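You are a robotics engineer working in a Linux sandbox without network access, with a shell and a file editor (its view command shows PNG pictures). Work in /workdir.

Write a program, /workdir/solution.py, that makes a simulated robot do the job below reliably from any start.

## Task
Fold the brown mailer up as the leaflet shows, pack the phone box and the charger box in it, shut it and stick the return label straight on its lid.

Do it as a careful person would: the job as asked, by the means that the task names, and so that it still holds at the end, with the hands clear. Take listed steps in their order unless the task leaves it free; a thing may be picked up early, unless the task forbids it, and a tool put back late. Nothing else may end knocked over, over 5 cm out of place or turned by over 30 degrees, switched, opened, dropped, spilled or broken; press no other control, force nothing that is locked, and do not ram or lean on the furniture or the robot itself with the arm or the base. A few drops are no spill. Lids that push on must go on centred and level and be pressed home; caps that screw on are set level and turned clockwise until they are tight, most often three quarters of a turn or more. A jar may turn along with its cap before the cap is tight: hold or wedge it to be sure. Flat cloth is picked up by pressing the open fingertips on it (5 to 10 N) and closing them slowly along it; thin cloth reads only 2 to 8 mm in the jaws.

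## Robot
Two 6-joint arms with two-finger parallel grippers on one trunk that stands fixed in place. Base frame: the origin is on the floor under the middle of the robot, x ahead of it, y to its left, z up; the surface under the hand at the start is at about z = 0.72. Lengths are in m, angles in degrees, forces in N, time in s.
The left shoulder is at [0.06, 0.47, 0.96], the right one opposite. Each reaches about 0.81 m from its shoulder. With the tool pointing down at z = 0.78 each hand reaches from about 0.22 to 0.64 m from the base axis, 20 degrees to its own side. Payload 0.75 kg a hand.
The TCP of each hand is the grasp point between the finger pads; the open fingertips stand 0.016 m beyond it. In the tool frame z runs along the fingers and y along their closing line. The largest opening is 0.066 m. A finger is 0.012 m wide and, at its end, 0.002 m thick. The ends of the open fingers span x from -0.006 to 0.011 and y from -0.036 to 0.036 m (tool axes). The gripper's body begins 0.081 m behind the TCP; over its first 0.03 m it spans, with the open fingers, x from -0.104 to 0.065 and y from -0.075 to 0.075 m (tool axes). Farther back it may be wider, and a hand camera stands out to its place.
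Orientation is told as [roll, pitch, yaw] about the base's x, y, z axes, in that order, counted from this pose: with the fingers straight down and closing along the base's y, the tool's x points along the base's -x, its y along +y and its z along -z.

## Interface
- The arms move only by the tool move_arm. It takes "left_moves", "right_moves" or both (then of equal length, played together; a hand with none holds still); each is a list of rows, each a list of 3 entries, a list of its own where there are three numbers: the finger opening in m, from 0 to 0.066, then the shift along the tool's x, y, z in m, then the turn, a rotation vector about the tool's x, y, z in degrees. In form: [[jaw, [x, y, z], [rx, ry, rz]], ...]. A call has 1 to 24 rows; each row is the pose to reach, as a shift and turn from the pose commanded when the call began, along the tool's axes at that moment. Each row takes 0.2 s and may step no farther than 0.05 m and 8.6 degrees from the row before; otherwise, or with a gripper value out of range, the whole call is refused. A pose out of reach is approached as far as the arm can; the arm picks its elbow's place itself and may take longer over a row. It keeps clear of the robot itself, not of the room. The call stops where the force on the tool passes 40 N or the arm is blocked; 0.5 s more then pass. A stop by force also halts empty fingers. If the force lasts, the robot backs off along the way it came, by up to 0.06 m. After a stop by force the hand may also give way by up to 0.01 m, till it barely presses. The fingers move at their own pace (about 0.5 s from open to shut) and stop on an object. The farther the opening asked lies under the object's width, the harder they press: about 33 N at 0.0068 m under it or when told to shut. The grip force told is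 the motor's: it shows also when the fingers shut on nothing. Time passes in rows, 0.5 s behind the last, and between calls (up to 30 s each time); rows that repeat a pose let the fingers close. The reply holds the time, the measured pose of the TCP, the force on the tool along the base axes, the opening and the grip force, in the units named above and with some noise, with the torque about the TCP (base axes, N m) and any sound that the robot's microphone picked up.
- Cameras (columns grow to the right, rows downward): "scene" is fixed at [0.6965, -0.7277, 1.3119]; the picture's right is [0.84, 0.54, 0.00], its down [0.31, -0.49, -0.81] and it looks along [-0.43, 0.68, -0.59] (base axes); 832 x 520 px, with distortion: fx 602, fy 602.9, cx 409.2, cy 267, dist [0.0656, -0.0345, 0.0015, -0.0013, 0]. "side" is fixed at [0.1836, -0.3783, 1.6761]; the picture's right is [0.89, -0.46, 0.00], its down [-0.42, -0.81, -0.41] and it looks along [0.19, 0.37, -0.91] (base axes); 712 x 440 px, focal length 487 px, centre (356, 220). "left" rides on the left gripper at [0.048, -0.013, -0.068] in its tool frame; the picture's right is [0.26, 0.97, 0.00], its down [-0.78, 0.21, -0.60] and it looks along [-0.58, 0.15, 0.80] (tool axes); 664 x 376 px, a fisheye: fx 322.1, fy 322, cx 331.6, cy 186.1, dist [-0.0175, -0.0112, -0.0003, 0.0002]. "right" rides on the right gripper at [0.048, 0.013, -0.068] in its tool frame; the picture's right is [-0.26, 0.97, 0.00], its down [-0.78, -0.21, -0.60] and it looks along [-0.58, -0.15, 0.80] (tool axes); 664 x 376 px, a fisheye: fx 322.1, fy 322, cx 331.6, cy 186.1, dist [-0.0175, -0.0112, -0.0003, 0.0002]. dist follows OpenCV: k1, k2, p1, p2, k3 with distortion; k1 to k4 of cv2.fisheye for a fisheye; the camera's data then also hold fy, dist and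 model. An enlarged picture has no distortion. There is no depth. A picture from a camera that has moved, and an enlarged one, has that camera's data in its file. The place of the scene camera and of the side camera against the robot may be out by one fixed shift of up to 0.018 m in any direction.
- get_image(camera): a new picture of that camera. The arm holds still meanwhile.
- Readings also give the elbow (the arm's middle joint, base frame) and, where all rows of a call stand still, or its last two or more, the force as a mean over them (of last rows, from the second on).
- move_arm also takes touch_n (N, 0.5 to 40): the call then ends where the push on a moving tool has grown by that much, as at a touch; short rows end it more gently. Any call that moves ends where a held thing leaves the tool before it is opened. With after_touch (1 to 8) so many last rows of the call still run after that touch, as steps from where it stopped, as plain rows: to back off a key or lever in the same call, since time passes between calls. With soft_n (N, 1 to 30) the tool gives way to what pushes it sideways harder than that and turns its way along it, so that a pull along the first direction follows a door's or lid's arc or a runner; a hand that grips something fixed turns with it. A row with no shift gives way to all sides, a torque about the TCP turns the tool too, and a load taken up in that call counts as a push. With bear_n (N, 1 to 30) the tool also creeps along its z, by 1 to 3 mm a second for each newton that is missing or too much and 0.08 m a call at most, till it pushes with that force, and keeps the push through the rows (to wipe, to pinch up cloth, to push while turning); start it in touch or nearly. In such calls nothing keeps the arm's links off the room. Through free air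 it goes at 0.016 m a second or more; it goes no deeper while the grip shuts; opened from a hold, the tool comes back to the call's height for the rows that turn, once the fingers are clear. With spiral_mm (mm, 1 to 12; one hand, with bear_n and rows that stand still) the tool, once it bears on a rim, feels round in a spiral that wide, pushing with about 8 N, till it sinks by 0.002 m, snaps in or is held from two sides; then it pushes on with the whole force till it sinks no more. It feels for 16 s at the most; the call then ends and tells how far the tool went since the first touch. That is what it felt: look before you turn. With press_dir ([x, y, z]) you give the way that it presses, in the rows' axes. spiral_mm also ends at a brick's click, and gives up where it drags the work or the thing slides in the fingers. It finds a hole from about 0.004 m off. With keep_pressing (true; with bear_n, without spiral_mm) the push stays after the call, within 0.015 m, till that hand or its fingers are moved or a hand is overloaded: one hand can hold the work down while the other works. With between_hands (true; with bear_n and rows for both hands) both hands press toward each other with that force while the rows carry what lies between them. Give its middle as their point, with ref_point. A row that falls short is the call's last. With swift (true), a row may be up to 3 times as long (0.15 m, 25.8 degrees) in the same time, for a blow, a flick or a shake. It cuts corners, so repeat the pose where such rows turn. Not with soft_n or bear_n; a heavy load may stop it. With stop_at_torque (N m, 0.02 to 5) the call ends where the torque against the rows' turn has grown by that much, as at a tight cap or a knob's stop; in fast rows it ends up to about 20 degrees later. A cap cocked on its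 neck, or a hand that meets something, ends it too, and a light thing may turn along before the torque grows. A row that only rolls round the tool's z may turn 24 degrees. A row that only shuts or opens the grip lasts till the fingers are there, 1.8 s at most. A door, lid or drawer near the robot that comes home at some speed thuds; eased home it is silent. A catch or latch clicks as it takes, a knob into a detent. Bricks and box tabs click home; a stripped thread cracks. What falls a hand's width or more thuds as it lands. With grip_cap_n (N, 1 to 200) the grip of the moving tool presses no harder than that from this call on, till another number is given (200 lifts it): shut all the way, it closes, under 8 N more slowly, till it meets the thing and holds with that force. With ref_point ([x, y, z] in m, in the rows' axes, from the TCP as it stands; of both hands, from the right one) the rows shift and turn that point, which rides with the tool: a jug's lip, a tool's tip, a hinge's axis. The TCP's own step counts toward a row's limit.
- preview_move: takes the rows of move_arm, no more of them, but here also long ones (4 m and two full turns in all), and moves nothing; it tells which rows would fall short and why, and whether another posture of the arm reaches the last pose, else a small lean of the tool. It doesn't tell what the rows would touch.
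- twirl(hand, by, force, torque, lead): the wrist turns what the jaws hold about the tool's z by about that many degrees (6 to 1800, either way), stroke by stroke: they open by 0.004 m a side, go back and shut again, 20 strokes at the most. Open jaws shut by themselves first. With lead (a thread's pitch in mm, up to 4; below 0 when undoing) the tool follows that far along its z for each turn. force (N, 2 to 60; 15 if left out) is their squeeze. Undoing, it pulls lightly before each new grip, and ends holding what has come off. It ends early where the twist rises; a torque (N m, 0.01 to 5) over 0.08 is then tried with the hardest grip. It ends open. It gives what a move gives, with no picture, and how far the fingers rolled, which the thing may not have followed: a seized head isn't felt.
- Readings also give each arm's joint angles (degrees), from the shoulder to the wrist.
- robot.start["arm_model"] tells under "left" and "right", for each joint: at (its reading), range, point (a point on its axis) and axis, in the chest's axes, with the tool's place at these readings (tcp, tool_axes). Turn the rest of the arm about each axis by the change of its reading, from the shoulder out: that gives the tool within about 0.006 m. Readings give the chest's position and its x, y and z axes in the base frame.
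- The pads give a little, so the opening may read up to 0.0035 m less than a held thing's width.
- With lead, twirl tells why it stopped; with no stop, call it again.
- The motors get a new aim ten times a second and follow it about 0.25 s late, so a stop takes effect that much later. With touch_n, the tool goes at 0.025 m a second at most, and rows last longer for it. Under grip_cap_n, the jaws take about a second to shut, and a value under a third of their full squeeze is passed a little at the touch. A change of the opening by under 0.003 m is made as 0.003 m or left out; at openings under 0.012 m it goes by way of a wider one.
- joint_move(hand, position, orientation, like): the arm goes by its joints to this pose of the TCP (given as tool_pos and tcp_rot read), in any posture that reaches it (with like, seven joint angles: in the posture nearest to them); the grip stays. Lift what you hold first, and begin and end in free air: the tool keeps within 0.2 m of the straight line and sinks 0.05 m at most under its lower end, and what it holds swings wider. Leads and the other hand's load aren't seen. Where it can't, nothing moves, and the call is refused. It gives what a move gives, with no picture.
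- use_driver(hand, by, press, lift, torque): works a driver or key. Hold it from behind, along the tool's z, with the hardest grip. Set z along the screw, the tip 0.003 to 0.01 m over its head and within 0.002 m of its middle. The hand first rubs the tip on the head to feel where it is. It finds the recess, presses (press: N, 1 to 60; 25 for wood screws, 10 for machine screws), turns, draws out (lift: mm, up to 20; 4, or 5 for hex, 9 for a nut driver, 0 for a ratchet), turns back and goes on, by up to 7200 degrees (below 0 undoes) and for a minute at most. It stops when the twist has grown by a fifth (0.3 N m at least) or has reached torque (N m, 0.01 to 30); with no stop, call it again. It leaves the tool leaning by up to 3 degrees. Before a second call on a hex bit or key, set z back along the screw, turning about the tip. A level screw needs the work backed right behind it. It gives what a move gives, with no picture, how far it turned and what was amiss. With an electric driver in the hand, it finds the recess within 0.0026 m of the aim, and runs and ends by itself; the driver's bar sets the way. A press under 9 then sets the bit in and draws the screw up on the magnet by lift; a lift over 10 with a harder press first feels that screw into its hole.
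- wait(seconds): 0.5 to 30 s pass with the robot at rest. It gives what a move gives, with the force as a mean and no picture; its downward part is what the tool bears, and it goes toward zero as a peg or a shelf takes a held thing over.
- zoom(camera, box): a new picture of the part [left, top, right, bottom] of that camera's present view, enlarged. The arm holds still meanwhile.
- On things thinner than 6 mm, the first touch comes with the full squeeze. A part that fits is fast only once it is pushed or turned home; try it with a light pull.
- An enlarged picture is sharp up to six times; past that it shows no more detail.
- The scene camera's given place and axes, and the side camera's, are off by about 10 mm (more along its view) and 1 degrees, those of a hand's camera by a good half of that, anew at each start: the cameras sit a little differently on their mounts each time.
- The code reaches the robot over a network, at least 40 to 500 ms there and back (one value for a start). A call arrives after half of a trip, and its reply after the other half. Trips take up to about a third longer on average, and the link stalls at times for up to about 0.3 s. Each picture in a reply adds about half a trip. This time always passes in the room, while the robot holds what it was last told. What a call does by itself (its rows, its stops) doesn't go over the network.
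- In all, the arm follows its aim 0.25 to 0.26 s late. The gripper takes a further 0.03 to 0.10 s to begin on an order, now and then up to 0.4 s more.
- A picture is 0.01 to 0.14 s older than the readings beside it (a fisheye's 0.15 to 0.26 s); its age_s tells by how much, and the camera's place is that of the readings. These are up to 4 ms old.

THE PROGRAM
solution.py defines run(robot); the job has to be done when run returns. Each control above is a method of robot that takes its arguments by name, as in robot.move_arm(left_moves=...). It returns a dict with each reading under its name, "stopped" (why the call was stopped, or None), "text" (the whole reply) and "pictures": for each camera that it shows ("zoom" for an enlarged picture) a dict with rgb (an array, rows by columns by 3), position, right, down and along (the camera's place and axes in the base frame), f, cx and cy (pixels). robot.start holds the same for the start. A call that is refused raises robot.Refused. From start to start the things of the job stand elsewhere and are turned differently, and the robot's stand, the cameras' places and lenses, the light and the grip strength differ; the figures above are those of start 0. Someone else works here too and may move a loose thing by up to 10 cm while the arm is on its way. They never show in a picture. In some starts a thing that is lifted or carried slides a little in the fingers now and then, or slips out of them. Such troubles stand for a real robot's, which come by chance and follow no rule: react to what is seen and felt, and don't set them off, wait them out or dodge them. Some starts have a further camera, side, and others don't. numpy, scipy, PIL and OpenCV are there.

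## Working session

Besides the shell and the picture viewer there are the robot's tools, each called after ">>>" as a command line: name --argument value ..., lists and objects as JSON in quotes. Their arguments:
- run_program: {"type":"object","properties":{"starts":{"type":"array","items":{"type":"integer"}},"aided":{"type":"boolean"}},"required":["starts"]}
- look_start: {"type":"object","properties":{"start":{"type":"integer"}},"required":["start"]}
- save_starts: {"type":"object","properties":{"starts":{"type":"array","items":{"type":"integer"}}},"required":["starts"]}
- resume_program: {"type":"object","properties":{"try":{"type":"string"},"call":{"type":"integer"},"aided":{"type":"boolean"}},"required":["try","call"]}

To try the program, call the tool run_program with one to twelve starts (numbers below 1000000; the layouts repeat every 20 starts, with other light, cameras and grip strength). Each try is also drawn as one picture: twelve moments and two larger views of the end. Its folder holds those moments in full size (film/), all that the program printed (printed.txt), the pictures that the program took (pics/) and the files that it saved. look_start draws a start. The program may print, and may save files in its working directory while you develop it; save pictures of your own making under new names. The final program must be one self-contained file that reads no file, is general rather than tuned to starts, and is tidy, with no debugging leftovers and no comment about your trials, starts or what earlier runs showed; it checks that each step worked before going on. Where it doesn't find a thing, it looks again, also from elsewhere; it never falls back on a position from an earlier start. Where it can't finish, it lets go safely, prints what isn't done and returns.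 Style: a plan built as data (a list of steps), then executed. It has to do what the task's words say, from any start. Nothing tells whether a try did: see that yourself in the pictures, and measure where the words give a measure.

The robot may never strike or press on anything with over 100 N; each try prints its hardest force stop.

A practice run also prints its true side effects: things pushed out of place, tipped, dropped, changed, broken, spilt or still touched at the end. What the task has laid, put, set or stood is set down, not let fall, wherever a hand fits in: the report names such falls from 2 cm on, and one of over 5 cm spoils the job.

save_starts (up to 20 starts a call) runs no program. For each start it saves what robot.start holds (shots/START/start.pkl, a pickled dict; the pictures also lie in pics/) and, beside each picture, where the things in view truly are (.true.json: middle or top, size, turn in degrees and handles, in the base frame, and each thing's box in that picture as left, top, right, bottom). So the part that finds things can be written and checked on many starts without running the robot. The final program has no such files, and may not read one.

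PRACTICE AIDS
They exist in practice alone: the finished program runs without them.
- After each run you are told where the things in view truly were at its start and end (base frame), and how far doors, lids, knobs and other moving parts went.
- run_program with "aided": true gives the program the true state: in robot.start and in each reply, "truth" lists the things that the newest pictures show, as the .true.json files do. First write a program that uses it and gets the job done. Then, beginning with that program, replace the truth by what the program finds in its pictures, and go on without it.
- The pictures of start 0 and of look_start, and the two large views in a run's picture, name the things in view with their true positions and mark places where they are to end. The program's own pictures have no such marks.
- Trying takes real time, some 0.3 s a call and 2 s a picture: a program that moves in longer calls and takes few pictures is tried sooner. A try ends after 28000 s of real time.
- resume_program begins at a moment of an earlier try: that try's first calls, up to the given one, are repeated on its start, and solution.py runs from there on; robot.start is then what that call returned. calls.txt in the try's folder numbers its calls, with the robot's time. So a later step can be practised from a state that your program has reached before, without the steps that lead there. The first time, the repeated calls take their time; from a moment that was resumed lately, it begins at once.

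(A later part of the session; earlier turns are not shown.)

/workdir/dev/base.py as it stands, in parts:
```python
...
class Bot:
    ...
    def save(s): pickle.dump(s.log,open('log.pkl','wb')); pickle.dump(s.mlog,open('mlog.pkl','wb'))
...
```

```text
truly, parts that move: brown mailer left inner wall turns from 90 (shut) to 0 (open) degrees: 0 at the start, 0 to 109.9 on the way, 88 at the end; brown mailer left wall top turns from 90 (shut) to 0 (open) degrees: 0 at the start, -0.6 to 96.8 on the way, 91.3 at the end; brown mailer left back ear turns from 90 (shut) to 0 (open) degrees: 0 at the start, -28.2 to 170.4 on the way, 89.5 at the end; brown mailer left outer wall turns from 90 (shut) to 0 (open) degrees: -0 at the start, -0.3 to 90.5 on the way, 89.5 at the end; brown mailer left lid wing turns from 90 (shut) to 0 (open) degrees: 0 at the start, -0.2 to 96.7 on the way, 88.9 at the end; brown mailer left front ear turns from 90 (shut) to 0 (open) degrees: -0 at the start, -24.8 to 167.3 on the way, 89.5 at the end; brown mailer right outer wall turns from 90 (shut) to 0 (open) degrees: -0 at the start, -3.9 to 90.5 on the way, 89.5 at the end; brown mailer right back ear turns from 90 (shut) to 0 (open) degrees: 0 at the start, -19.7 to 172 on the way, 89.5 at the end
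The mailer is folded, packed, shut and labelled.

start 203: the program ran to its end; ended at 1743 s after 995 calls; force stops 0; side effects: none; picture: runs/106_start203/film.png
truly, at the start (base frame, m): brown mailer middle [0.291, 0.025, 0.721], turned -67.0 degrees; phone box middle [0.612, 0.268, 0.729], turned 71.0 degrees; brown mailer inside top [0.295, 0.027, 0.723], turned -67.0 degrees; charger box middle [0.291, 0.282, 0.729], turned -110.0 degrees; return label middle [0.422, -0.241, 0.795], turned -73.0 degrees; brown mailer left lid wing middle [0.406, 0.193, 0.721], turned to 0.0 degrees (shut 90.0, open 0.0); brown mailer right outer wall middle [0.341, -0.092, 0.721], turned to -0.0 degrees (shut 90.0, open 0.0); brown mailer right wall top middle [0.354, -0.123, 0.721], turned to 0.0 degrees (shut 90.0, open 0.0); brown mailer left back ear middle [0.322, 0.169, 0.721], turned to 0.0 degrees (shut 90.0, open 0.0); brown mailer right inner wall middle [0.367, -0.152, 0.721], turned to 0.0 degrees (shut 90.0, open 0.0); brown mailer right back ear middle [0.416, -0.052, 0.721], turned to 0.0 degrees (shut 90.0, open 0.0); brown mailer right front ear middle [0.26, -0.118, 0.721], turned to -0.0 degrees (shut 90.0, open 0.0); label feeder middle [0.463, -0.228, 0.757], turned -73.0 degrees; brown mailer tuck flap middle [0.522, 0.124, 0.721], turned to -0.0 degrees (shut 90.0, open 0.0); brown mailer lid middle [0.448, 0.092, 0.721], turned to -0.0 degrees (shut 90.0, open 0.0); brown mailer back wall middle [0.37, 0.059, 0.721], turned to -0.0 degrees (shut 90.0, open 0.0)
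truly, at the end (base frame, m): brown mailer middle [0.409, 0.004, 0.721], turned -88.0 degrees; phone box middle [0.419, 0.005, 0.732], turned 92.0 degrees; brown mailer inside top [0.413, 0.004, 0.723], turned -88.0 degrees; charger box middle [0.41, 0.007, 0.75], turned -88.0 degrees; return label middle [0.413, -0.017, 0.78], turned -87.0 degrees; label feeder middle [0.463, -0.228, 0.757], turned -73.0 degrees; brown mailer left wall top middle [0.405, 0.099, 0.78], turned to 92.1 degrees (shut 90.0, open 0.0); brown mailer right wall top middle [0.413, -0.091, 0.78], turned to 93.1 degrees (shut 90.0, open 0.0); brown mailer left outer wall middle [0.405, 0.102, 0.751], turned to 89.5 degrees (shut 90.0, open 0.0); brown mailer right outer wall middle [0.413, -0.095, 0.751], turned to 89.5 degrees (shut 90.0, open 0.0); brown mailer left lid wing middle [0.406, 0.091, 0.757], turned to 88.9 degrees (shut 90.0, open 0.0); brown mailer left inner wall middle [0.405, 0.095, 0.751], turned to 87.2 degrees (shut 90.0, open 0.0); brown mailer left back ear middle [0.436, 0.1, 0.749], turned to 89.5 degrees (shut 90.0, open 0.0); brown mailer right lid wing middle [0.413, -0.083, 0.756], turned to 88.9 degrees (shut 90.0, open 0.0); brown mailer right inner wall middle [0.413, -0.087, 0.751], turned to 86.2 degrees (shut 90.0, open 0.0); brown mailer right back ear middle [0.444, -0.09, 0.749], turned to 89.5 degrees (shut 90.0, open 0.0)
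truly, parts that move: brown mailer left lid wing turns from 90 (shut) to 0 (open) degrees: 0 at the start, -0.6 to 95.1 on the way, 88.9 at the end; brown mailer right outer wall turns from 90 (shut) to 0 (open) degrees: -0 at the start, -3 to 90.4 on the way, 89.5 at the end; brown mailer right wall top turns from 90 (shut) to 0 (open) degrees: 0 at the start, -0.2 to 97.7 on the way, 93.1 at the end; brown mailer left back ear turns from 90 (shut) to 0 (open) degrees: 0 at the start, -28.4 to 156.1 on the way, 89.5 at the end; brown mailer right inner wall turns from 90 (shut) to 0 (open) degrees: 0 at the start, -0.1 to 110.7 on the way, 86.2 at the end; brown mailer right back ear turns from 90 (shut) to 0 (open) degrees: 0 at the start, -17.8 to 153.5 on the way, 89.5 at the end; brown mailer right front ear turns from 90 (shut) to 0 (open) degrees: -0 at the start, -27.9 to 166.8 on the way, 89.5 at the end; brown mailer tuck flap turns from 90 (shut) to 0 (open) degrees: -0 at the start, -0.5 to 120.8 on the way, 88.2 at the end
The mailer is folded, packed, shut and labelled.

start 204: the program ran to its end; ended at 1788 s after 937 calls; force stops 0; side effects: none; picture: runs/106_start204/film.png
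truly, at the start (base frame, m): brown mailer middle [0.294, 0.004, 0.721], turned -84.0 degrees; phone box middle [0.471, 0.245, 0.729], turned 47.0 degrees; brown mailer inside top [0.298, 0.004, 0.723], turned -84.0 degrees; charger box middle [0.588, 0.176, 0.729], turned 5.0 degrees; return label middle [0.452, -0.274, 0.795], turned -110.0 degrees; brown mailer right inner wall middle [0.314, -0.189, 0.721], turned to 0.0 degrees (shut 90.0, open 0.0); brown mailer right back ear middle [0.39, -0.107, 0.721], turned to 0.0 degrees (shut 90.0, open 0.0); brown mailer right wall top middle [0.31, -0.157, 0.721], turned to 0.0 degrees (shut 90.0, open 0.0); brown mailer right outer wall middle [0.307, -0.124, 0.721], turned to -0.0 degrees (shut 90.0, open 0.0); label feeder middle [0.493, -0.289, 0.757], turned -110.0 degrees; brown mailer right lid wing middle [0.476, -0.088, 0.721], turned to 0.0 degrees (shut 90.0, open 0.0); brown mailer right front ear middle [0.222, -0.124, 0.721], turned to -0.0 degrees (shut 90.0, open 0.0); brown mailer left back ear middle [0.367, 0.131, 0.721], turned to 0.0 degrees (shut 90.0, open 0.0); brown mailer back wall middle [0.38, 0.012, 0.721], turned to -0.0 degrees (shut 90.0, open 0.0); brown mailer left inner wall middle [0.275, 0.196, 0.721], turned to 0.0 degrees (shut 90.0, open 0.0); brown mailer left wall top middle [0.278, 0.164, 0.721], turned to 0.0 degrees (shut 90.0, open 0.0)
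truly, at the end (base frame, m): brown mailer middle [0.4, -0.006, 0.721], turned -78.0 degrees; phone box middle [0.409, -0.004, 0.732], turned -79.0 degrees; brown mailer inside top [0.404, -0.005, 0.723], turned -78.0 degrees; charger box middle [0.399, -0.007, 0.75], turned -76.0 degrees; return label middle [0.408, -0.027, 0.781], turned -78.0 degrees; label feeder middle [0.493, -0.289, 0.757], turned -110.0 degrees; brown mailer right wall top middle [0.42, -0.099, 0.78], turned to 94.8 degrees (shut 90.0, open 0.0); brown mailer left wall top middle [0.38, 0.087, 0.781], turned to 88.3 degrees (shut 90.0, open 0.0); brown mailer right outer wall middle [0.421, -0.103, 0.751], turned to 89.6 degrees (shut 90.0, open 0.0); brown mailer left outer wall middle [0.379, 0.09, 0.751], turned to 89.5 degrees (shut 90.0, open 0.0); brown mailer right lid wing middle [0.419, -0.092, 0.757], turned to 88.3 degrees (shut 90.0, open 0.0); brown mailer right front ear middle [0.389, -0.106, 0.75], turned to 89.5 degrees (shut 90.0, open 0.0); brown mailer left lid wing middle [0.382, 0.079, 0.757], turned to 88.9 degrees (shut 90.0, open 0.0); brown mailer right inner wall middle [0.419, -0.096, 0.751], turned to 85.0 degrees (shut 90.0, open 0.0); brown mailer left inner wall middle [0.381, 0.083, 0.752], turned to 91.0 degrees (shut 90.0, open 0.0); brown mailer left back ear middle [0.41, 0.093, 0.749], turned to 89.5 degrees (shut 90.0, open 0.0)
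truly, parts that move: brown mailer right inner wall turns from 90 (shut) to 0 (open) degrees: 0 at the start, 0 to 104 on the way, 85 at the end; brown mailer right back ear turns from 90 (shut) to 0 (open) degrees: 0 at the start, -16.4 to 153.4 on the way, 89.5 at the end; brown mailer right wall top turns from 90 (shut) to 0 (open) degrees: 0 at the start, -0.1 to 97.7 on the way, 94.8 at the end; brown mailer right outer wall turns from 90 (shut) to 0 (open) degrees: -0 at the start, -2.6 to 90.3 on the way, 89.6 at the end; brown mailer right lid wing turns from 90 (shut) to 0 (open) degrees: 0 at the start, -0.8 to 94.9 on the way, 88.3 at the end; brown mailer right front ear turns from 90 (shut) to 0 (open) degrees: -0 at the start, -24.4 to 165.3 on the way, 89.5 at the end; brown mailer left back ear turns from 90 (shut) to 0 (open) degrees: 0 at the start, -27.5 to 171.9 on the way, 89.5 at the end; brown mailer back wall turns from 90 (shut) to 0 (open) degrees: -0 at the start, -0.4 to 92.4 on the way, 91.2 at the end
While trying to pack the charger box: the charger box has moved
The mailer is folded, packed, shut and labelled.

start 205: the program ran to its end; ended at 1437 s after 827 calls; force stops 0; side effects: none; picture: runs/106_start205/film.png
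truly, at the start (base frame, m): brown mailer middle [0.275, 0.039, 0.721], turned -120.0 degrees; phone box middle [0.508, 0.264, 0.729], turned 86.0 degrees; brown mailer inside top [0.278, 0.037, 0.723], turned -120.0 degrees; charger box middle [0.41, 0.29, 0.729], turned -76.0 degrees; return label middle [0.424, -0.302, 0.795], turned -102.0 degrees; brown mailer right back ear middle [0.289, -0.107, 0.721], turned to 0.0 degrees (shut 90.0, open 0.0); brown mailer right lid wing middle [0.37, -0.141, 0.721], turned to 0.0 degrees (shut 90.0, open 0.0); brown mailer back wall middle [0.35, -0.004, 0.721], turned to -0.0 degrees (shut 90.0, open 0.0); brown mailer lid middle [0.423, -0.046, 0.721], turned to -0.0 degrees (shut 90.0, open 0.0); brown mailer right outer wall middle [0.211, -0.073, 0.721], turned to -0.0 degrees (shut 90.0, open 0.0); brown mailer left inner wall middle [0.371, 0.206, 0.721], turned to 0.0 degrees (shut 90.0, open 0.0); brown mailer right wall top middle [0.195, -0.101, 0.721], turned to 0.0 degrees (shut 90.0, open 0.0); brown mailer left wall top middle [0.355, 0.178, 0.721], turned to 0.0 degrees (shut 90.0, open 0.0); brown mailer tuck flap middle [0.493, -0.086, 0.721], turned to -0.0 degrees (shut 90.0, open 0.0); brown mailer left outer wall middle [0.338, 0.15, 0.721], turned to -0.0 degrees (shut 90.0, open 0.0); brown mailer right inner wall middle [0.179, -0.129, 0.721], turned to 0.0 degrees (shut 90.0, open 0.0)
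truly, at the end (base frame, m): brown mailer middle [0.403, 0.009, 0.721], turned -78.0 degrees; phone box middle [0.411, 0.013, 0.732], turned 103.0 degrees; brown mailer inside top [0.407, 0.009, 0.723], turned -78.0 degrees; charger box middle [0.403, 0.012, 0.75], turned -77.0 degrees; return label middle [0.409, -0.016, 0.78], turned -79.0 degrees; label feeder middle [0.466, -0.312, 0.757], turned -102.0 degrees; brown mailer left wall top middle [0.383, 0.102, 0.781], turned to 88.3 degrees (shut 90.0, open 0.0); brown mailer right wall top middle [0.423, -0.084, 0.78], turned to 94.9 degrees (shut 90.0, open 0.0); brown mailer left outer wall middle [0.382, 0.105, 0.751], turned to 89.5 degrees (shut 90.0, open 0.0); brown mailer right outer wall middle [0.424, -0.088, 0.751], turned to 89.6 degrees (shut 90.0, open 0.0); brown mailer right lid wing middle [0.422, -0.077, 0.757], turned to 87.8 degrees (shut 90.0, open 0.0); brown mailer left lid wing middle [0.385, 0.094, 0.757], turned to 88.9 degrees (shut 90.0, open 0.0); brown mailer left inner wall middle [0.383, 0.098, 0.752], turned to 91.0 degrees (shut 90.0, open 0.0); brown mailer left back ear middle [0.413, 0.108, 0.749], turned to 89.5 degrees (shut 90.0, open 0.0); brown mailer right inner wall middle [0.422, -0.081, 0.751], turned to 85.5 degrees (shut 90.0, open 0.0); brown mailer left front ear middle [0.351, 0.095, 0.75], turned to 89.5 degrees (shut 90.0, open 0.0)
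truly, parts that move: brown mailer right back ear turns from 90 (shut) to 0 (open) degrees: 0 at the start, -19.7 to 153.2 on the way, 89.5 at the end; brown mailer right lid wing turns from 90 (shut) to 0 (open) degrees: 0 at the start, -0.3 to 95.4 on the way, 87.8 at the end; brown mailer back wall turns from 90 (shut) to 0 (open) degrees: -0 at the start, -0.3 to 91.3 on the way, 91.2 at the end; brown mailer lid turns from 90 (shut) to 0 (open) degrees: -0 at the start, -5.9 to 91.2 on the way, 91.2 at the end; brown mailer right outer wall turns from 90 (shut) to 0 (open) degrees: -0 at the start, -4 to 90.4 on the way, 89.6 at the end; brown mailer left inner wall turns from 90 (shut) to 0 (open) degrees: 0 at the start, 0 to 111.3 on the way, 91 at the end; brown mailer right wall top turns from 90 (shut) to 0 (open) degrees: 0 at the start, -0.4 to 96.9 on the way, 94.9 at the end; brown mailer left wall top turns from 90 (shut) to 0 (open) degrees: 0 at the start, 0 to 96.7 on the way, 88.3 at the end
The mailer is folded, packed, shut and labelled.

start 206: the program ran to its end; ended at 1862 s after 1060 calls; force stops 0; side effects: none; picture: runs/106_start206/film.png
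truly, at the start (base frame, m): brown mailer middle [0.268, 0.11, 0.721], turned -76.0 degrees; phone box middle [0.468, 0.361, 0.729], turned -170.0 degrees; brown mailer inside top [0.272, 0.111, 0.723], turned -76.0 degrees; charger box middle [0.34, 0.324, 0.729], turned -48.0 degrees; return label middle [0.443, -0.177, 0.795], turned -80.0 degrees; brown mailer right outer wall middle [0.299, -0.014, 0.721], turned to -0.0 degrees (shut 90.0, open 0.0); brown mailer right wall top middle [0.306, -0.046, 0.721], turned to 0.0 degrees (shut 90.0, open 0.0); brown mailer right inner wall middle [0.314, -0.077, 0.721], turned to 0.0 degrees (shut 90.0, open 0.0); brown mailer right front ear middle [0.214, -0.027, 0.721], turned to -0.0 degrees (shut 90.0, open 0.0); brown mailer right back ear middle [0.379, 0.014, 0.721], turned to 0.0 degrees (shut 90.0, open 0.0); brown mailer front wall middle [0.185, 0.09, 0.721], turned to 0.0 degrees (shut 90.0, open 0.0); brown mailer back wall middle [0.352, 0.131, 0.721], turned to -0.0 degrees (shut 90.0, open 0.0); brown mailer right lid wing middle [0.46, 0.046, 0.721], turned to 0.0 degrees (shut 90.0, open 0.0); brown mailer lid middle [0.433, 0.151, 0.721], turned to -0.0 degrees (shut 90.0, open 0.0); label feeder middle [0.485, -0.17, 0.757], turned -80.0 degrees; brown mailer left back ear middle [0.321, 0.247, 0.721], turned to 0.0 degrees (shut 90.0, open 0.0)
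truly, at the end (base frame, m): brown mailer middle [0.402, 0.031, 0.721], turned -83.0 degrees; phone box middle [0.412, 0.036, 0.732], turned 97.0 degrees; brown mailer inside top [0.406, 0.032, 0.723], turned -83.0 degrees; charger box middle [0.404, 0.034, 0.75], turned -83.0 degrees; return label middle [0.409, 0.013, 0.78], turned -82.0 degrees; label feeder middle [0.485, -0.17, 0.757], turned -80.0 degrees; brown mailer left wall top middle [0.39, 0.126, 0.781], turned to 88.1 degrees (shut 90.0, open 0.0); brown mailer right wall top middle [0.415, -0.063, 0.78], turned to 94.8 degrees (shut 90.0, open 0.0); brown mailer left outer wall middle [0.39, 0.129, 0.751], turned to 89.5 degrees (shut 90.0, open 0.0); brown mailer right outer wall middle [0.415, -0.066, 0.751], turned to 89.6 degrees (shut 90.0, open 0.0); brown mailer right lid wing middle [0.414, -0.055, 0.757], turned to 88.2 degrees (shut 90.0, open 0.0); brown mailer left lid wing middle [0.392, 0.118, 0.757], turned to 88.9 degrees (shut 90.0, open 0.0); brown mailer left inner wall middle [0.391, 0.122, 0.752], turned to 91.2 degrees (shut 90.0, open 0.0); white display middle [0.425, -0.33, 0.722], turned -90.0 degrees; brown mailer right inner wall middle [0.414, -0.059, 0.751], turned to 85.2 degrees (shut 90.0, open 0.0); brown mailer left back ear middle [0.421, 0.13, 0.749], turned to 89.5 degrees (shut 90.0, open 0.0)
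truly, parts that move: brown mailer right outer wall turns from 90 (shut) to 0 (open) degrees: -0 at the start, -3.8 to 90.3 on the way, 89.6 at the end; brown mailer right wall top turns from 90 (shut) to 0 (open) degrees: 0 at the start, -0.6 to 95.9 on the way, 94.8 at the end; brown mailer right inner wall turns from 90 (shut) to 0 (open) degrees: 0 at the start, -0.1 to 109.6 on the way, 85.2 at the end; brown mailer right front ear turns from 90 (shut) to 0 (open) degrees: -0 at the start, -27.3 to 168.5 on the way, 89.5 at the end; brown mailer right back ear turns from 90 (shut) to 0 (open) degrees: 0 at the start, -22.9 to 157.8 on the way, 89.5 at the end; brown mailer front wall turns from 90 (shut) to 0 (open) degrees: 0 at the start, 0 to 146.2 on the way, 89.3 at the end; brown mailer back wall turns from 90 (shut) to 0 (open) degrees: -0 at the start, -0.2 to 93.1 on the way, 91.1 at the end; brown mailer right lid wing turns from 90 (shut) to 0 (open) degrees: 0 at the start, -1.8 to 94.7 on the way, 88.2 at the end
The mailer is folded, packed, shut and labelled.

start 207: the program ran to its end; ended at 1645 s after 898 calls; force stops 0; side effects: none; picture: runs/106_start207/film.png
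truly, at the start (base frame, m): brown mailer middle [0.357, 0.071, 0.721], turned -106.0 degrees; phone box middle [0.569, 0.298, 0.729], turned 69.0 degrees; brown mailer inside top [0.361, 0.07, 0.723], turned -106.0 degrees; charger box middle [0.314, 0.309, 0.729], turned -54.0 degrees; return label middle [0.478, -0.252, 0.795], turned -70.0 degrees; brown mailer left inner wall middle [0.412, 0.257, 0.721], turned to 0.0 degrees (shut 90.0, open 0.0); brown mailer left wall top middle [0.403, 0.226, 0.721], turned to 0.0 degrees (shut 90.0, open 0.0); brown mailer left outer wall middle [0.394, 0.194, 0.721], turned to -0.0 degrees (shut 90.0, open 0.0); brown mailer left front ear middle [0.31, 0.21, 0.721], turned to -0.0 degrees (shut 90.0, open 0.0); brown mailer right wall top middle [0.312, -0.083, 0.721], turned to 0.0 degrees (shut 90.0, open 0.0); brown mailer right outer wall middle [0.321, -0.051, 0.721], turned to -0.0 degrees (shut 90.0, open 0.0); brown mailer right inner wall middle [0.303, -0.114, 0.721], turned to 0.0 degrees (shut 90.0, open 0.0); brown mailer right front ear middle [0.242, -0.02, 0.721], turned to -0.0 degrees (shut 90.0, open 0.0); brown mailer left back ear middle [0.472, 0.162, 0.721], turned to 0.0 degrees (shut 90.0, open 0.0); brown mailer right back ear middle [0.405, -0.067, 0.721], turned to 0.0 degrees (shut 90.0, open 0.0); brown mailer front wall middle [0.275, 0.096, 0.721], turned to 0.0 degrees (shut 90.0, open 0.0)
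truly, at the end (base frame, m): brown mailer middle [0.399, 0.003, 0.721], turned -89.0 degrees; phone box middle [0.411, 0.002, 0.732], turned -89.0 degrees; brown mailer inside top [0.403, 0.003, 0.723], turned -89.0 degrees; charger box middle [0.396, 0.007, 0.75], turned -88.0 degrees; return label middle [0.4, -0.017, 0.78], turned -88.0 degrees; label feeder middle [0.518, -0.238, 0.757], turned -70.0 degrees; brown mailer right wall top middle [0.401, -0.092, 0.781], turned to 89.8 degrees (shut 90.0, open 0.0); brown mailer left wall top middle [0.398, 0.099, 0.78], turned to 91.3 degrees (shut 90.0, open 0.0); silver charging socket middle [0.405, -0.355, 0.722], turned -90.0 degrees; brown mailer right outer wall middle [0.401, -0.095, 0.751], turned to 89.5 degrees (shut 90.0, open 0.0); brown mailer left outer wall middle [0.397, 0.102, 0.751], turned to 89.5 degrees (shut 90.0, open 0.0); brown mailer right lid wing middle [0.402, -0.084, 0.756], turned to 88.9 degrees (shut 90.0, open 0.0); brown mailer right front ear middle [0.369, -0.092, 0.75], turned to 89.5 degrees (shut 90.0, open 0.0); brown mailer right inner wall middle [0.401, -0.088, 0.752], turned to 89.5 degrees (shut 90.0, open 0.0); blue battery cover middle [0.325, -0.36, 0.724], turned -90.0 degrees; brown mailer right back ear middle [0.432, -0.091, 0.749], turned to 89.5 degrees (shut 90.0, open 0.0)
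truly, parts that move: brown mailer left inner wall turns from 90 (shut) to 0 (open) degrees: 0 at the start, 0 to 110.8 on the way, 88.1 at the end; brown mailer left wall top turns from 90 (shut) to 0 (open) degrees: 0 at the start, -0.4 to 97.1 on the way, 91.3 at the end; brown mailer left outer wall turns from 90 (shut) to 0 (open) degrees: -0 at the start, -0.2 to 90.6 on the way, 89.5 at the end; brown mailer left front ear turns from 90 (shut) to 0 (open) degrees: -0 at the start, -25.6 to 167.5 on the way, 89.5 at the end; brown mailer right wall top turns from 90 (shut) to 0 (open) degrees: 0 at the start, -0.2 to 91.1 on the way, 89.8 at the end; brown mailer right outer wall turns from 90 (shut) to 0 (open) degrees: -0 at the start, -3.8 to 90.4 on the way, 89.5 at the end; brown mailer right inner wall turns from 90 (shut) to 0 (open) degrees: 0 at the start, 0 to 113.6 on the way, 89.5 at the end; brown mailer right front ear turns from 90 (shut) to 0 (open) degrees: -0 at the start, -18.5 to 165.4 on the way, 89.5 at the end
The mailer is folded, packed, shut and labelled.

start 208: the program ran to its end; ended at 1653 s after 953 calls; force stops 0; side effects: none; picture: runs/106_start208/film.png
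truly, at the start (base frame, m): brown mailer middle [0.291, 0.025, 0.721], turned -82.0 degrees; phone box middle [0.619, 0.235, 0.729], turned 107.0 degrees; brown mailer inside top [0.295, 0.025, 0.723], turned -82.0 degrees; charger box middle [0.382, 0.28, 0.729], turned -125.0 degrees; return label middle [0.442, -0.299, 0.795], turned -64.0 degrees; brown mailer left back ear middle [0.358, 0.155, 0.721], turned to 0.0 degrees (shut 90.0, open 0.0); brown mailer left inner wall middle [0.264, 0.216, 0.721], turned to 0.0 degrees (shut 90.0, open 0.0); brown mailer left wall top middle [0.269, 0.184, 0.721], turned to 0.0 degrees (shut 90.0, open 0.0); brown mailer left outer wall middle [0.273, 0.152, 0.721], turned to -0.0 degrees (shut 90.0, open 0.0); brown mailer left lid wing middle [0.445, 0.156, 0.721], turned to 0.0 degrees (shut 90.0, open 0.0); brown mailer right wall top middle [0.313, -0.134, 0.721], turned to 0.0 degrees (shut 90.0, open 0.0); brown mailer right outer wall middle [0.309, -0.102, 0.721], turned to -0.0 degrees (shut 90.0, open 0.0); brown mailer right inner wall middle [0.318, -0.166, 0.721], turned to 0.0 degrees (shut 90.0, open 0.0); brown mailer right back ear middle [0.391, -0.082, 0.721], turned to 0.0 degrees (shut 90.0, open 0.0); brown mailer back wall middle [0.376, 0.037, 0.721], turned to -0.0 degrees (shut 90.0, open 0.0); brown mailer right front ear middle [0.224, -0.105, 0.721], turned to -0.0 degrees (shut 90.0, open 0.0)
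truly, at the end (base frame, m): brown mailer middle [0.405, 0.014, 0.721], turned -90.0 degrees; phone box middle [0.415, 0.012, 0.732], turned 90.0 degrees; brown mailer inside top [0.409, 0.014, 0.723], turned -90.0 degrees; charger box middle [0.407, 0.013, 0.75], turned 90.0 degrees; return label middle [0.406, -0.009, 0.78], turned -90.0 degrees; label feeder middle [0.481, -0.281, 0.757], turned -64.0 degrees; brown mailer right wall top middle [0.405, -0.082, 0.78], turned to 93.5 degrees (shut 90.0, open 0.0); brown mailer left wall top middle [0.404, 0.109, 0.781], turned to 86.4 degrees (shut 90.0, open 0.0); brown mailer right outer wall middle [0.405, -0.085, 0.751], turned to 89.5 degrees (shut 90.0, open 0.0); brown mailer left outer wall middle [0.404, 0.112, 0.751], turned to 89.5 degrees (shut 90.0, open 0.0); brown mailer right lid wing middle [0.406, -0.074, 0.756], turned to 88.9 degrees (shut 90.0, open 0.0); brown mailer right inner wall middle [0.405, -0.078, 0.751], turned to 85.8 degrees (shut 90.0, open 0.0); brown mailer right front ear middle [0.373, -0.082, 0.75], turned to 89.5 degrees (shut 90.0, open 0.0); brown mailer right back ear middle [0.436, -0.081, 0.749], turned to 89.5 degrees (shut 90.0, open 0.0); brown mailer left lid wing middle [0.405, 0.101, 0.757], turned to 88.9 degrees (shut 90.0, open 0.0); brown mailer left inner wall middle [0.404, 0.105, 0.752], turned to 92.9 degrees (shut 90.0, open 0.0)
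truly, parts that move: brown mailer left back ear turns from 90 (shut) to 0 (open) degrees: 0 at the start, -25.5 to 170.8 on the way, 89.5 at the end; brown mailer left inner wall turns from 90 (shut) to 0 (open) degrees: 0 at the start, -0.1 to 118.2 on the way, 92.9 at the end; brown mailer left wall top turns from 90 (shut) to 0 (open) degrees: 0 at the start, -1 to 94 on the way, 86.4 at the end; brown mailer left outer wall turns from 90 (shut) to 0 (open) degrees: -0 at the start, -0.2 to 90.6 on the way, 89.5 at the end; brown mailer left lid wing turns from 90 (shut) to 0 (open) degrees: 0 at the start, -0.9 to 95.4 on the way, 88.9 at the end; brown mailer right wall top turns from 90 (shut) to 0 (open) degrees: 0 at the start, -0.5 to 98 on the way, 93.5 at the end; brown mailer right outer wall turns from 90 (shut) to 0 (open) degrees: -0 at the start, -1.7 to 90.4 on the way, 89.5 at the end; brown mailer right inner wall turns from 90 (shut) to 0 (open) degrees: 0 at the start, 0 to 111.8 on the way, 85.8 at the end
The mailer is folded, packed, shut and labelled.

start 209: the program ran to its end; ended at 1553 s after 905 calls; force stops 0; side effects: none; picture: runs/106_start209/film.png
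truly, at the start (base frame, m): brown mailer middle [0.342, -0.013, 0.721], turned -113.0 degrees; phone box middle [0.529, 0.198, 0.729], turned 114.0 degrees; brown mailer inside top [0.345, -0.015, 0.723], turned -113.0 degrees; charger box middle [0.266, 0.251, 0.729], turned -116.0 degrees; return label middle [0.485, -0.296, 0.795], turned -103.0 degrees; brown mailer right outer wall middle [0.292, -0.131, 0.721], turned to -0.0 degrees (shut 90.0, open 0.0); brown mailer right back ear middle [0.374, -0.156, 0.721], turned to 0.0 degrees (shut 90.0, open 0.0); brown mailer right wall top middle [0.28, -0.162, 0.721], turned to 0.0 degrees (shut 90.0, open 0.0); brown mailer back wall middle [0.421, -0.046, 0.721], turned to -0.0 degrees (shut 90.0, open 0.0); brown mailer right front ear middle [0.217, -0.091, 0.721], turned to -0.0 degrees (shut 90.0, open 0.0); brown mailer right inner wall middle [0.267, -0.191, 0.721], turned to 0.0 degrees (shut 90.0, open 0.0); brown mailer front wall middle [0.262, 0.02, 0.721], turned to 0.0 degrees (shut 90.0, open 0.0); brown mailer right lid wing middle [0.458, -0.179, 0.721], turned to 0.0 degrees (shut 90.0, open 0.0); brown mailer lid middle [0.499, -0.078, 0.721], turned to -0.0 degrees (shut 90.0, open 0.0); brown mailer left front ear middle [0.309, 0.13, 0.721], turned to -0.0 degrees (shut 90.0, open 0.0); brown mailer left wall top middle [0.403, 0.136, 0.721], turned to 0.0 degrees (shut 90.0, open 0.0)
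truly, at the end (base frame, m): brown mailer middle [0.412, -0.003, 0.721], turned -88.0 degrees; phone box middle [0.422, -0.003, 0.732], turned 92.0 degrees; brown mailer inside top [0.416, -0.003, 0.723], turned -88.0 degrees; charger box middle [0.414, 0.0, 0.75], turned -89.0 degrees; return label middle [0.413, -0.026, 0.78], turned -88.0 degrees; label feeder middle [0.526, -0.306, 0.757], turned -103.0 degrees; brown mailer left wall top middle [0.409, 0.092, 0.78], turned to 91.6 degrees (shut 90.0, open 0.0); brown mailer right wall top middle [0.414, -0.098, 0.78], turned to 93.2 degrees (shut 90.0, open 0.0); brown mailer left outer wall middle [0.409, 0.096, 0.751], turned to 89.5 degrees (shut 90.0, open 0.0); brown mailer left lid wing middle [0.41, 0.085, 0.757], turned to 88.9 degrees (shut 90.0, open 0.0); brown mailer left inner wall middle [0.409, 0.089, 0.751], turned to 87.8 degrees (shut 90.0, open 0.0); brown mailer right outer wall middle [0.415, -0.101, 0.751], turned to 89.5 degrees (shut 90.0, open 0.0); brown mailer left front ear middle [0.378, 0.092, 0.75], turned to 89.5 degrees (shut 90.0, open 0.0); brown mailer left back ear middle [0.44, 0.093, 0.749], turned to 89.5 degrees (shut 90.0, open 0.0); brown mailer right lid wing middle [0.415, -0.09, 0.756], turned to 88.9 degrees (shut 90.0, open 0.0); brown mailer right inner wall middle [0.414, -0.094, 0.751], turned to 86.1 degrees (shut 90.0, open 0.0)
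truly, parts that move: brown mailer right outer wall turns from 90 (shut) to 0 (open) degrees: -0 at the start, -0.2 to 90.4 on the way, 89.5 at the end; brown mailer right back ear turns from 90 (shut) to 0 (open) degrees: 0 at the start, -27.4 to 164.2 on the way, 89.5 at the end; brown mailer right wall top turns from 90 (shut) to 0 (open) degrees: 0 at the start, -0.7 to 97 on the way, 93.2 at the end; brown mailer back wall turns from 90 (shut) to 0 (open) degrees: -0 at the start, -0.2 to 91.3 on the way, 91 at the end; brown mailer right front ear turns from 90 (shut) to 0 (open) degrees: -0 at the start, -36.2 to 163.1 on the way, 89.5 at the end; brown mailer right inner wall turns from 90 (shut) to 0 (open) degrees: 0 at the start, 0 to 108.8 on the way, 86.1 at the end; brown mailer front wall turns from 90 (shut) to 0 (open) degrees: 0 at the start, 0 to 149 on the way, 89.4 at the end; brown mailer right lid wing turns from 90 (shut) to 0 (open) degrees: 0 at the start, 0 to 96.1 on the way, 88.9 at the end
The mailer is folded, packed, shut and labelled.
```

```bash
cd /workdir; ls runs/106_start200 runs/106_start200/film | head -40; ls runs/106_start200/pics | tail -4; cat > dev/ends.py <<'E'
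import sys,glob
from PIL import Image,ImageDraw
runs=sorted(glob.glob(f'/workdir/runs/{sys.argv[1]}_start*'))
W,H=480,272; S=Image.new('RGB',(W*4,H*((2*len(runs)+3)//4)))
for i,r in enumerate(runs):
    for j,side in enumerate(('left','right')):
        p=sorted(glob.glob(f'{r}/pics/*_{side}.png'),key=lambda s:int(s.split('/')[-1].split('_')[0]))[-1]
        im=Image.open(p).convert('RGB').resize((W,H),Image.LANCZOS); ImageDraw.Draw(im).text((4,4),r.split('_')[-1]+' '+side,fill=(255,255,0))
        k=2*i+j; S.paste(im,(k%4*W,k//4*H))
S.save('/workdir/pics/ends.png')
E
python3 dev/ends.py 106
```

```text
runs/106_start200:
calls.txt
film
film.png
pics
printed.txt
solution.py

runs/106_start200/film:
00_0s.png
01_48s.png
02_92s.png
03_146s.png
04_212s.png
05_374s.png
06_535s.png
07_778s.png
08_910s.png
09_1124s.png
10_1313s.png
11_1592s.png
990_left.json
990_left.png
991_right.json
991_right.png
```

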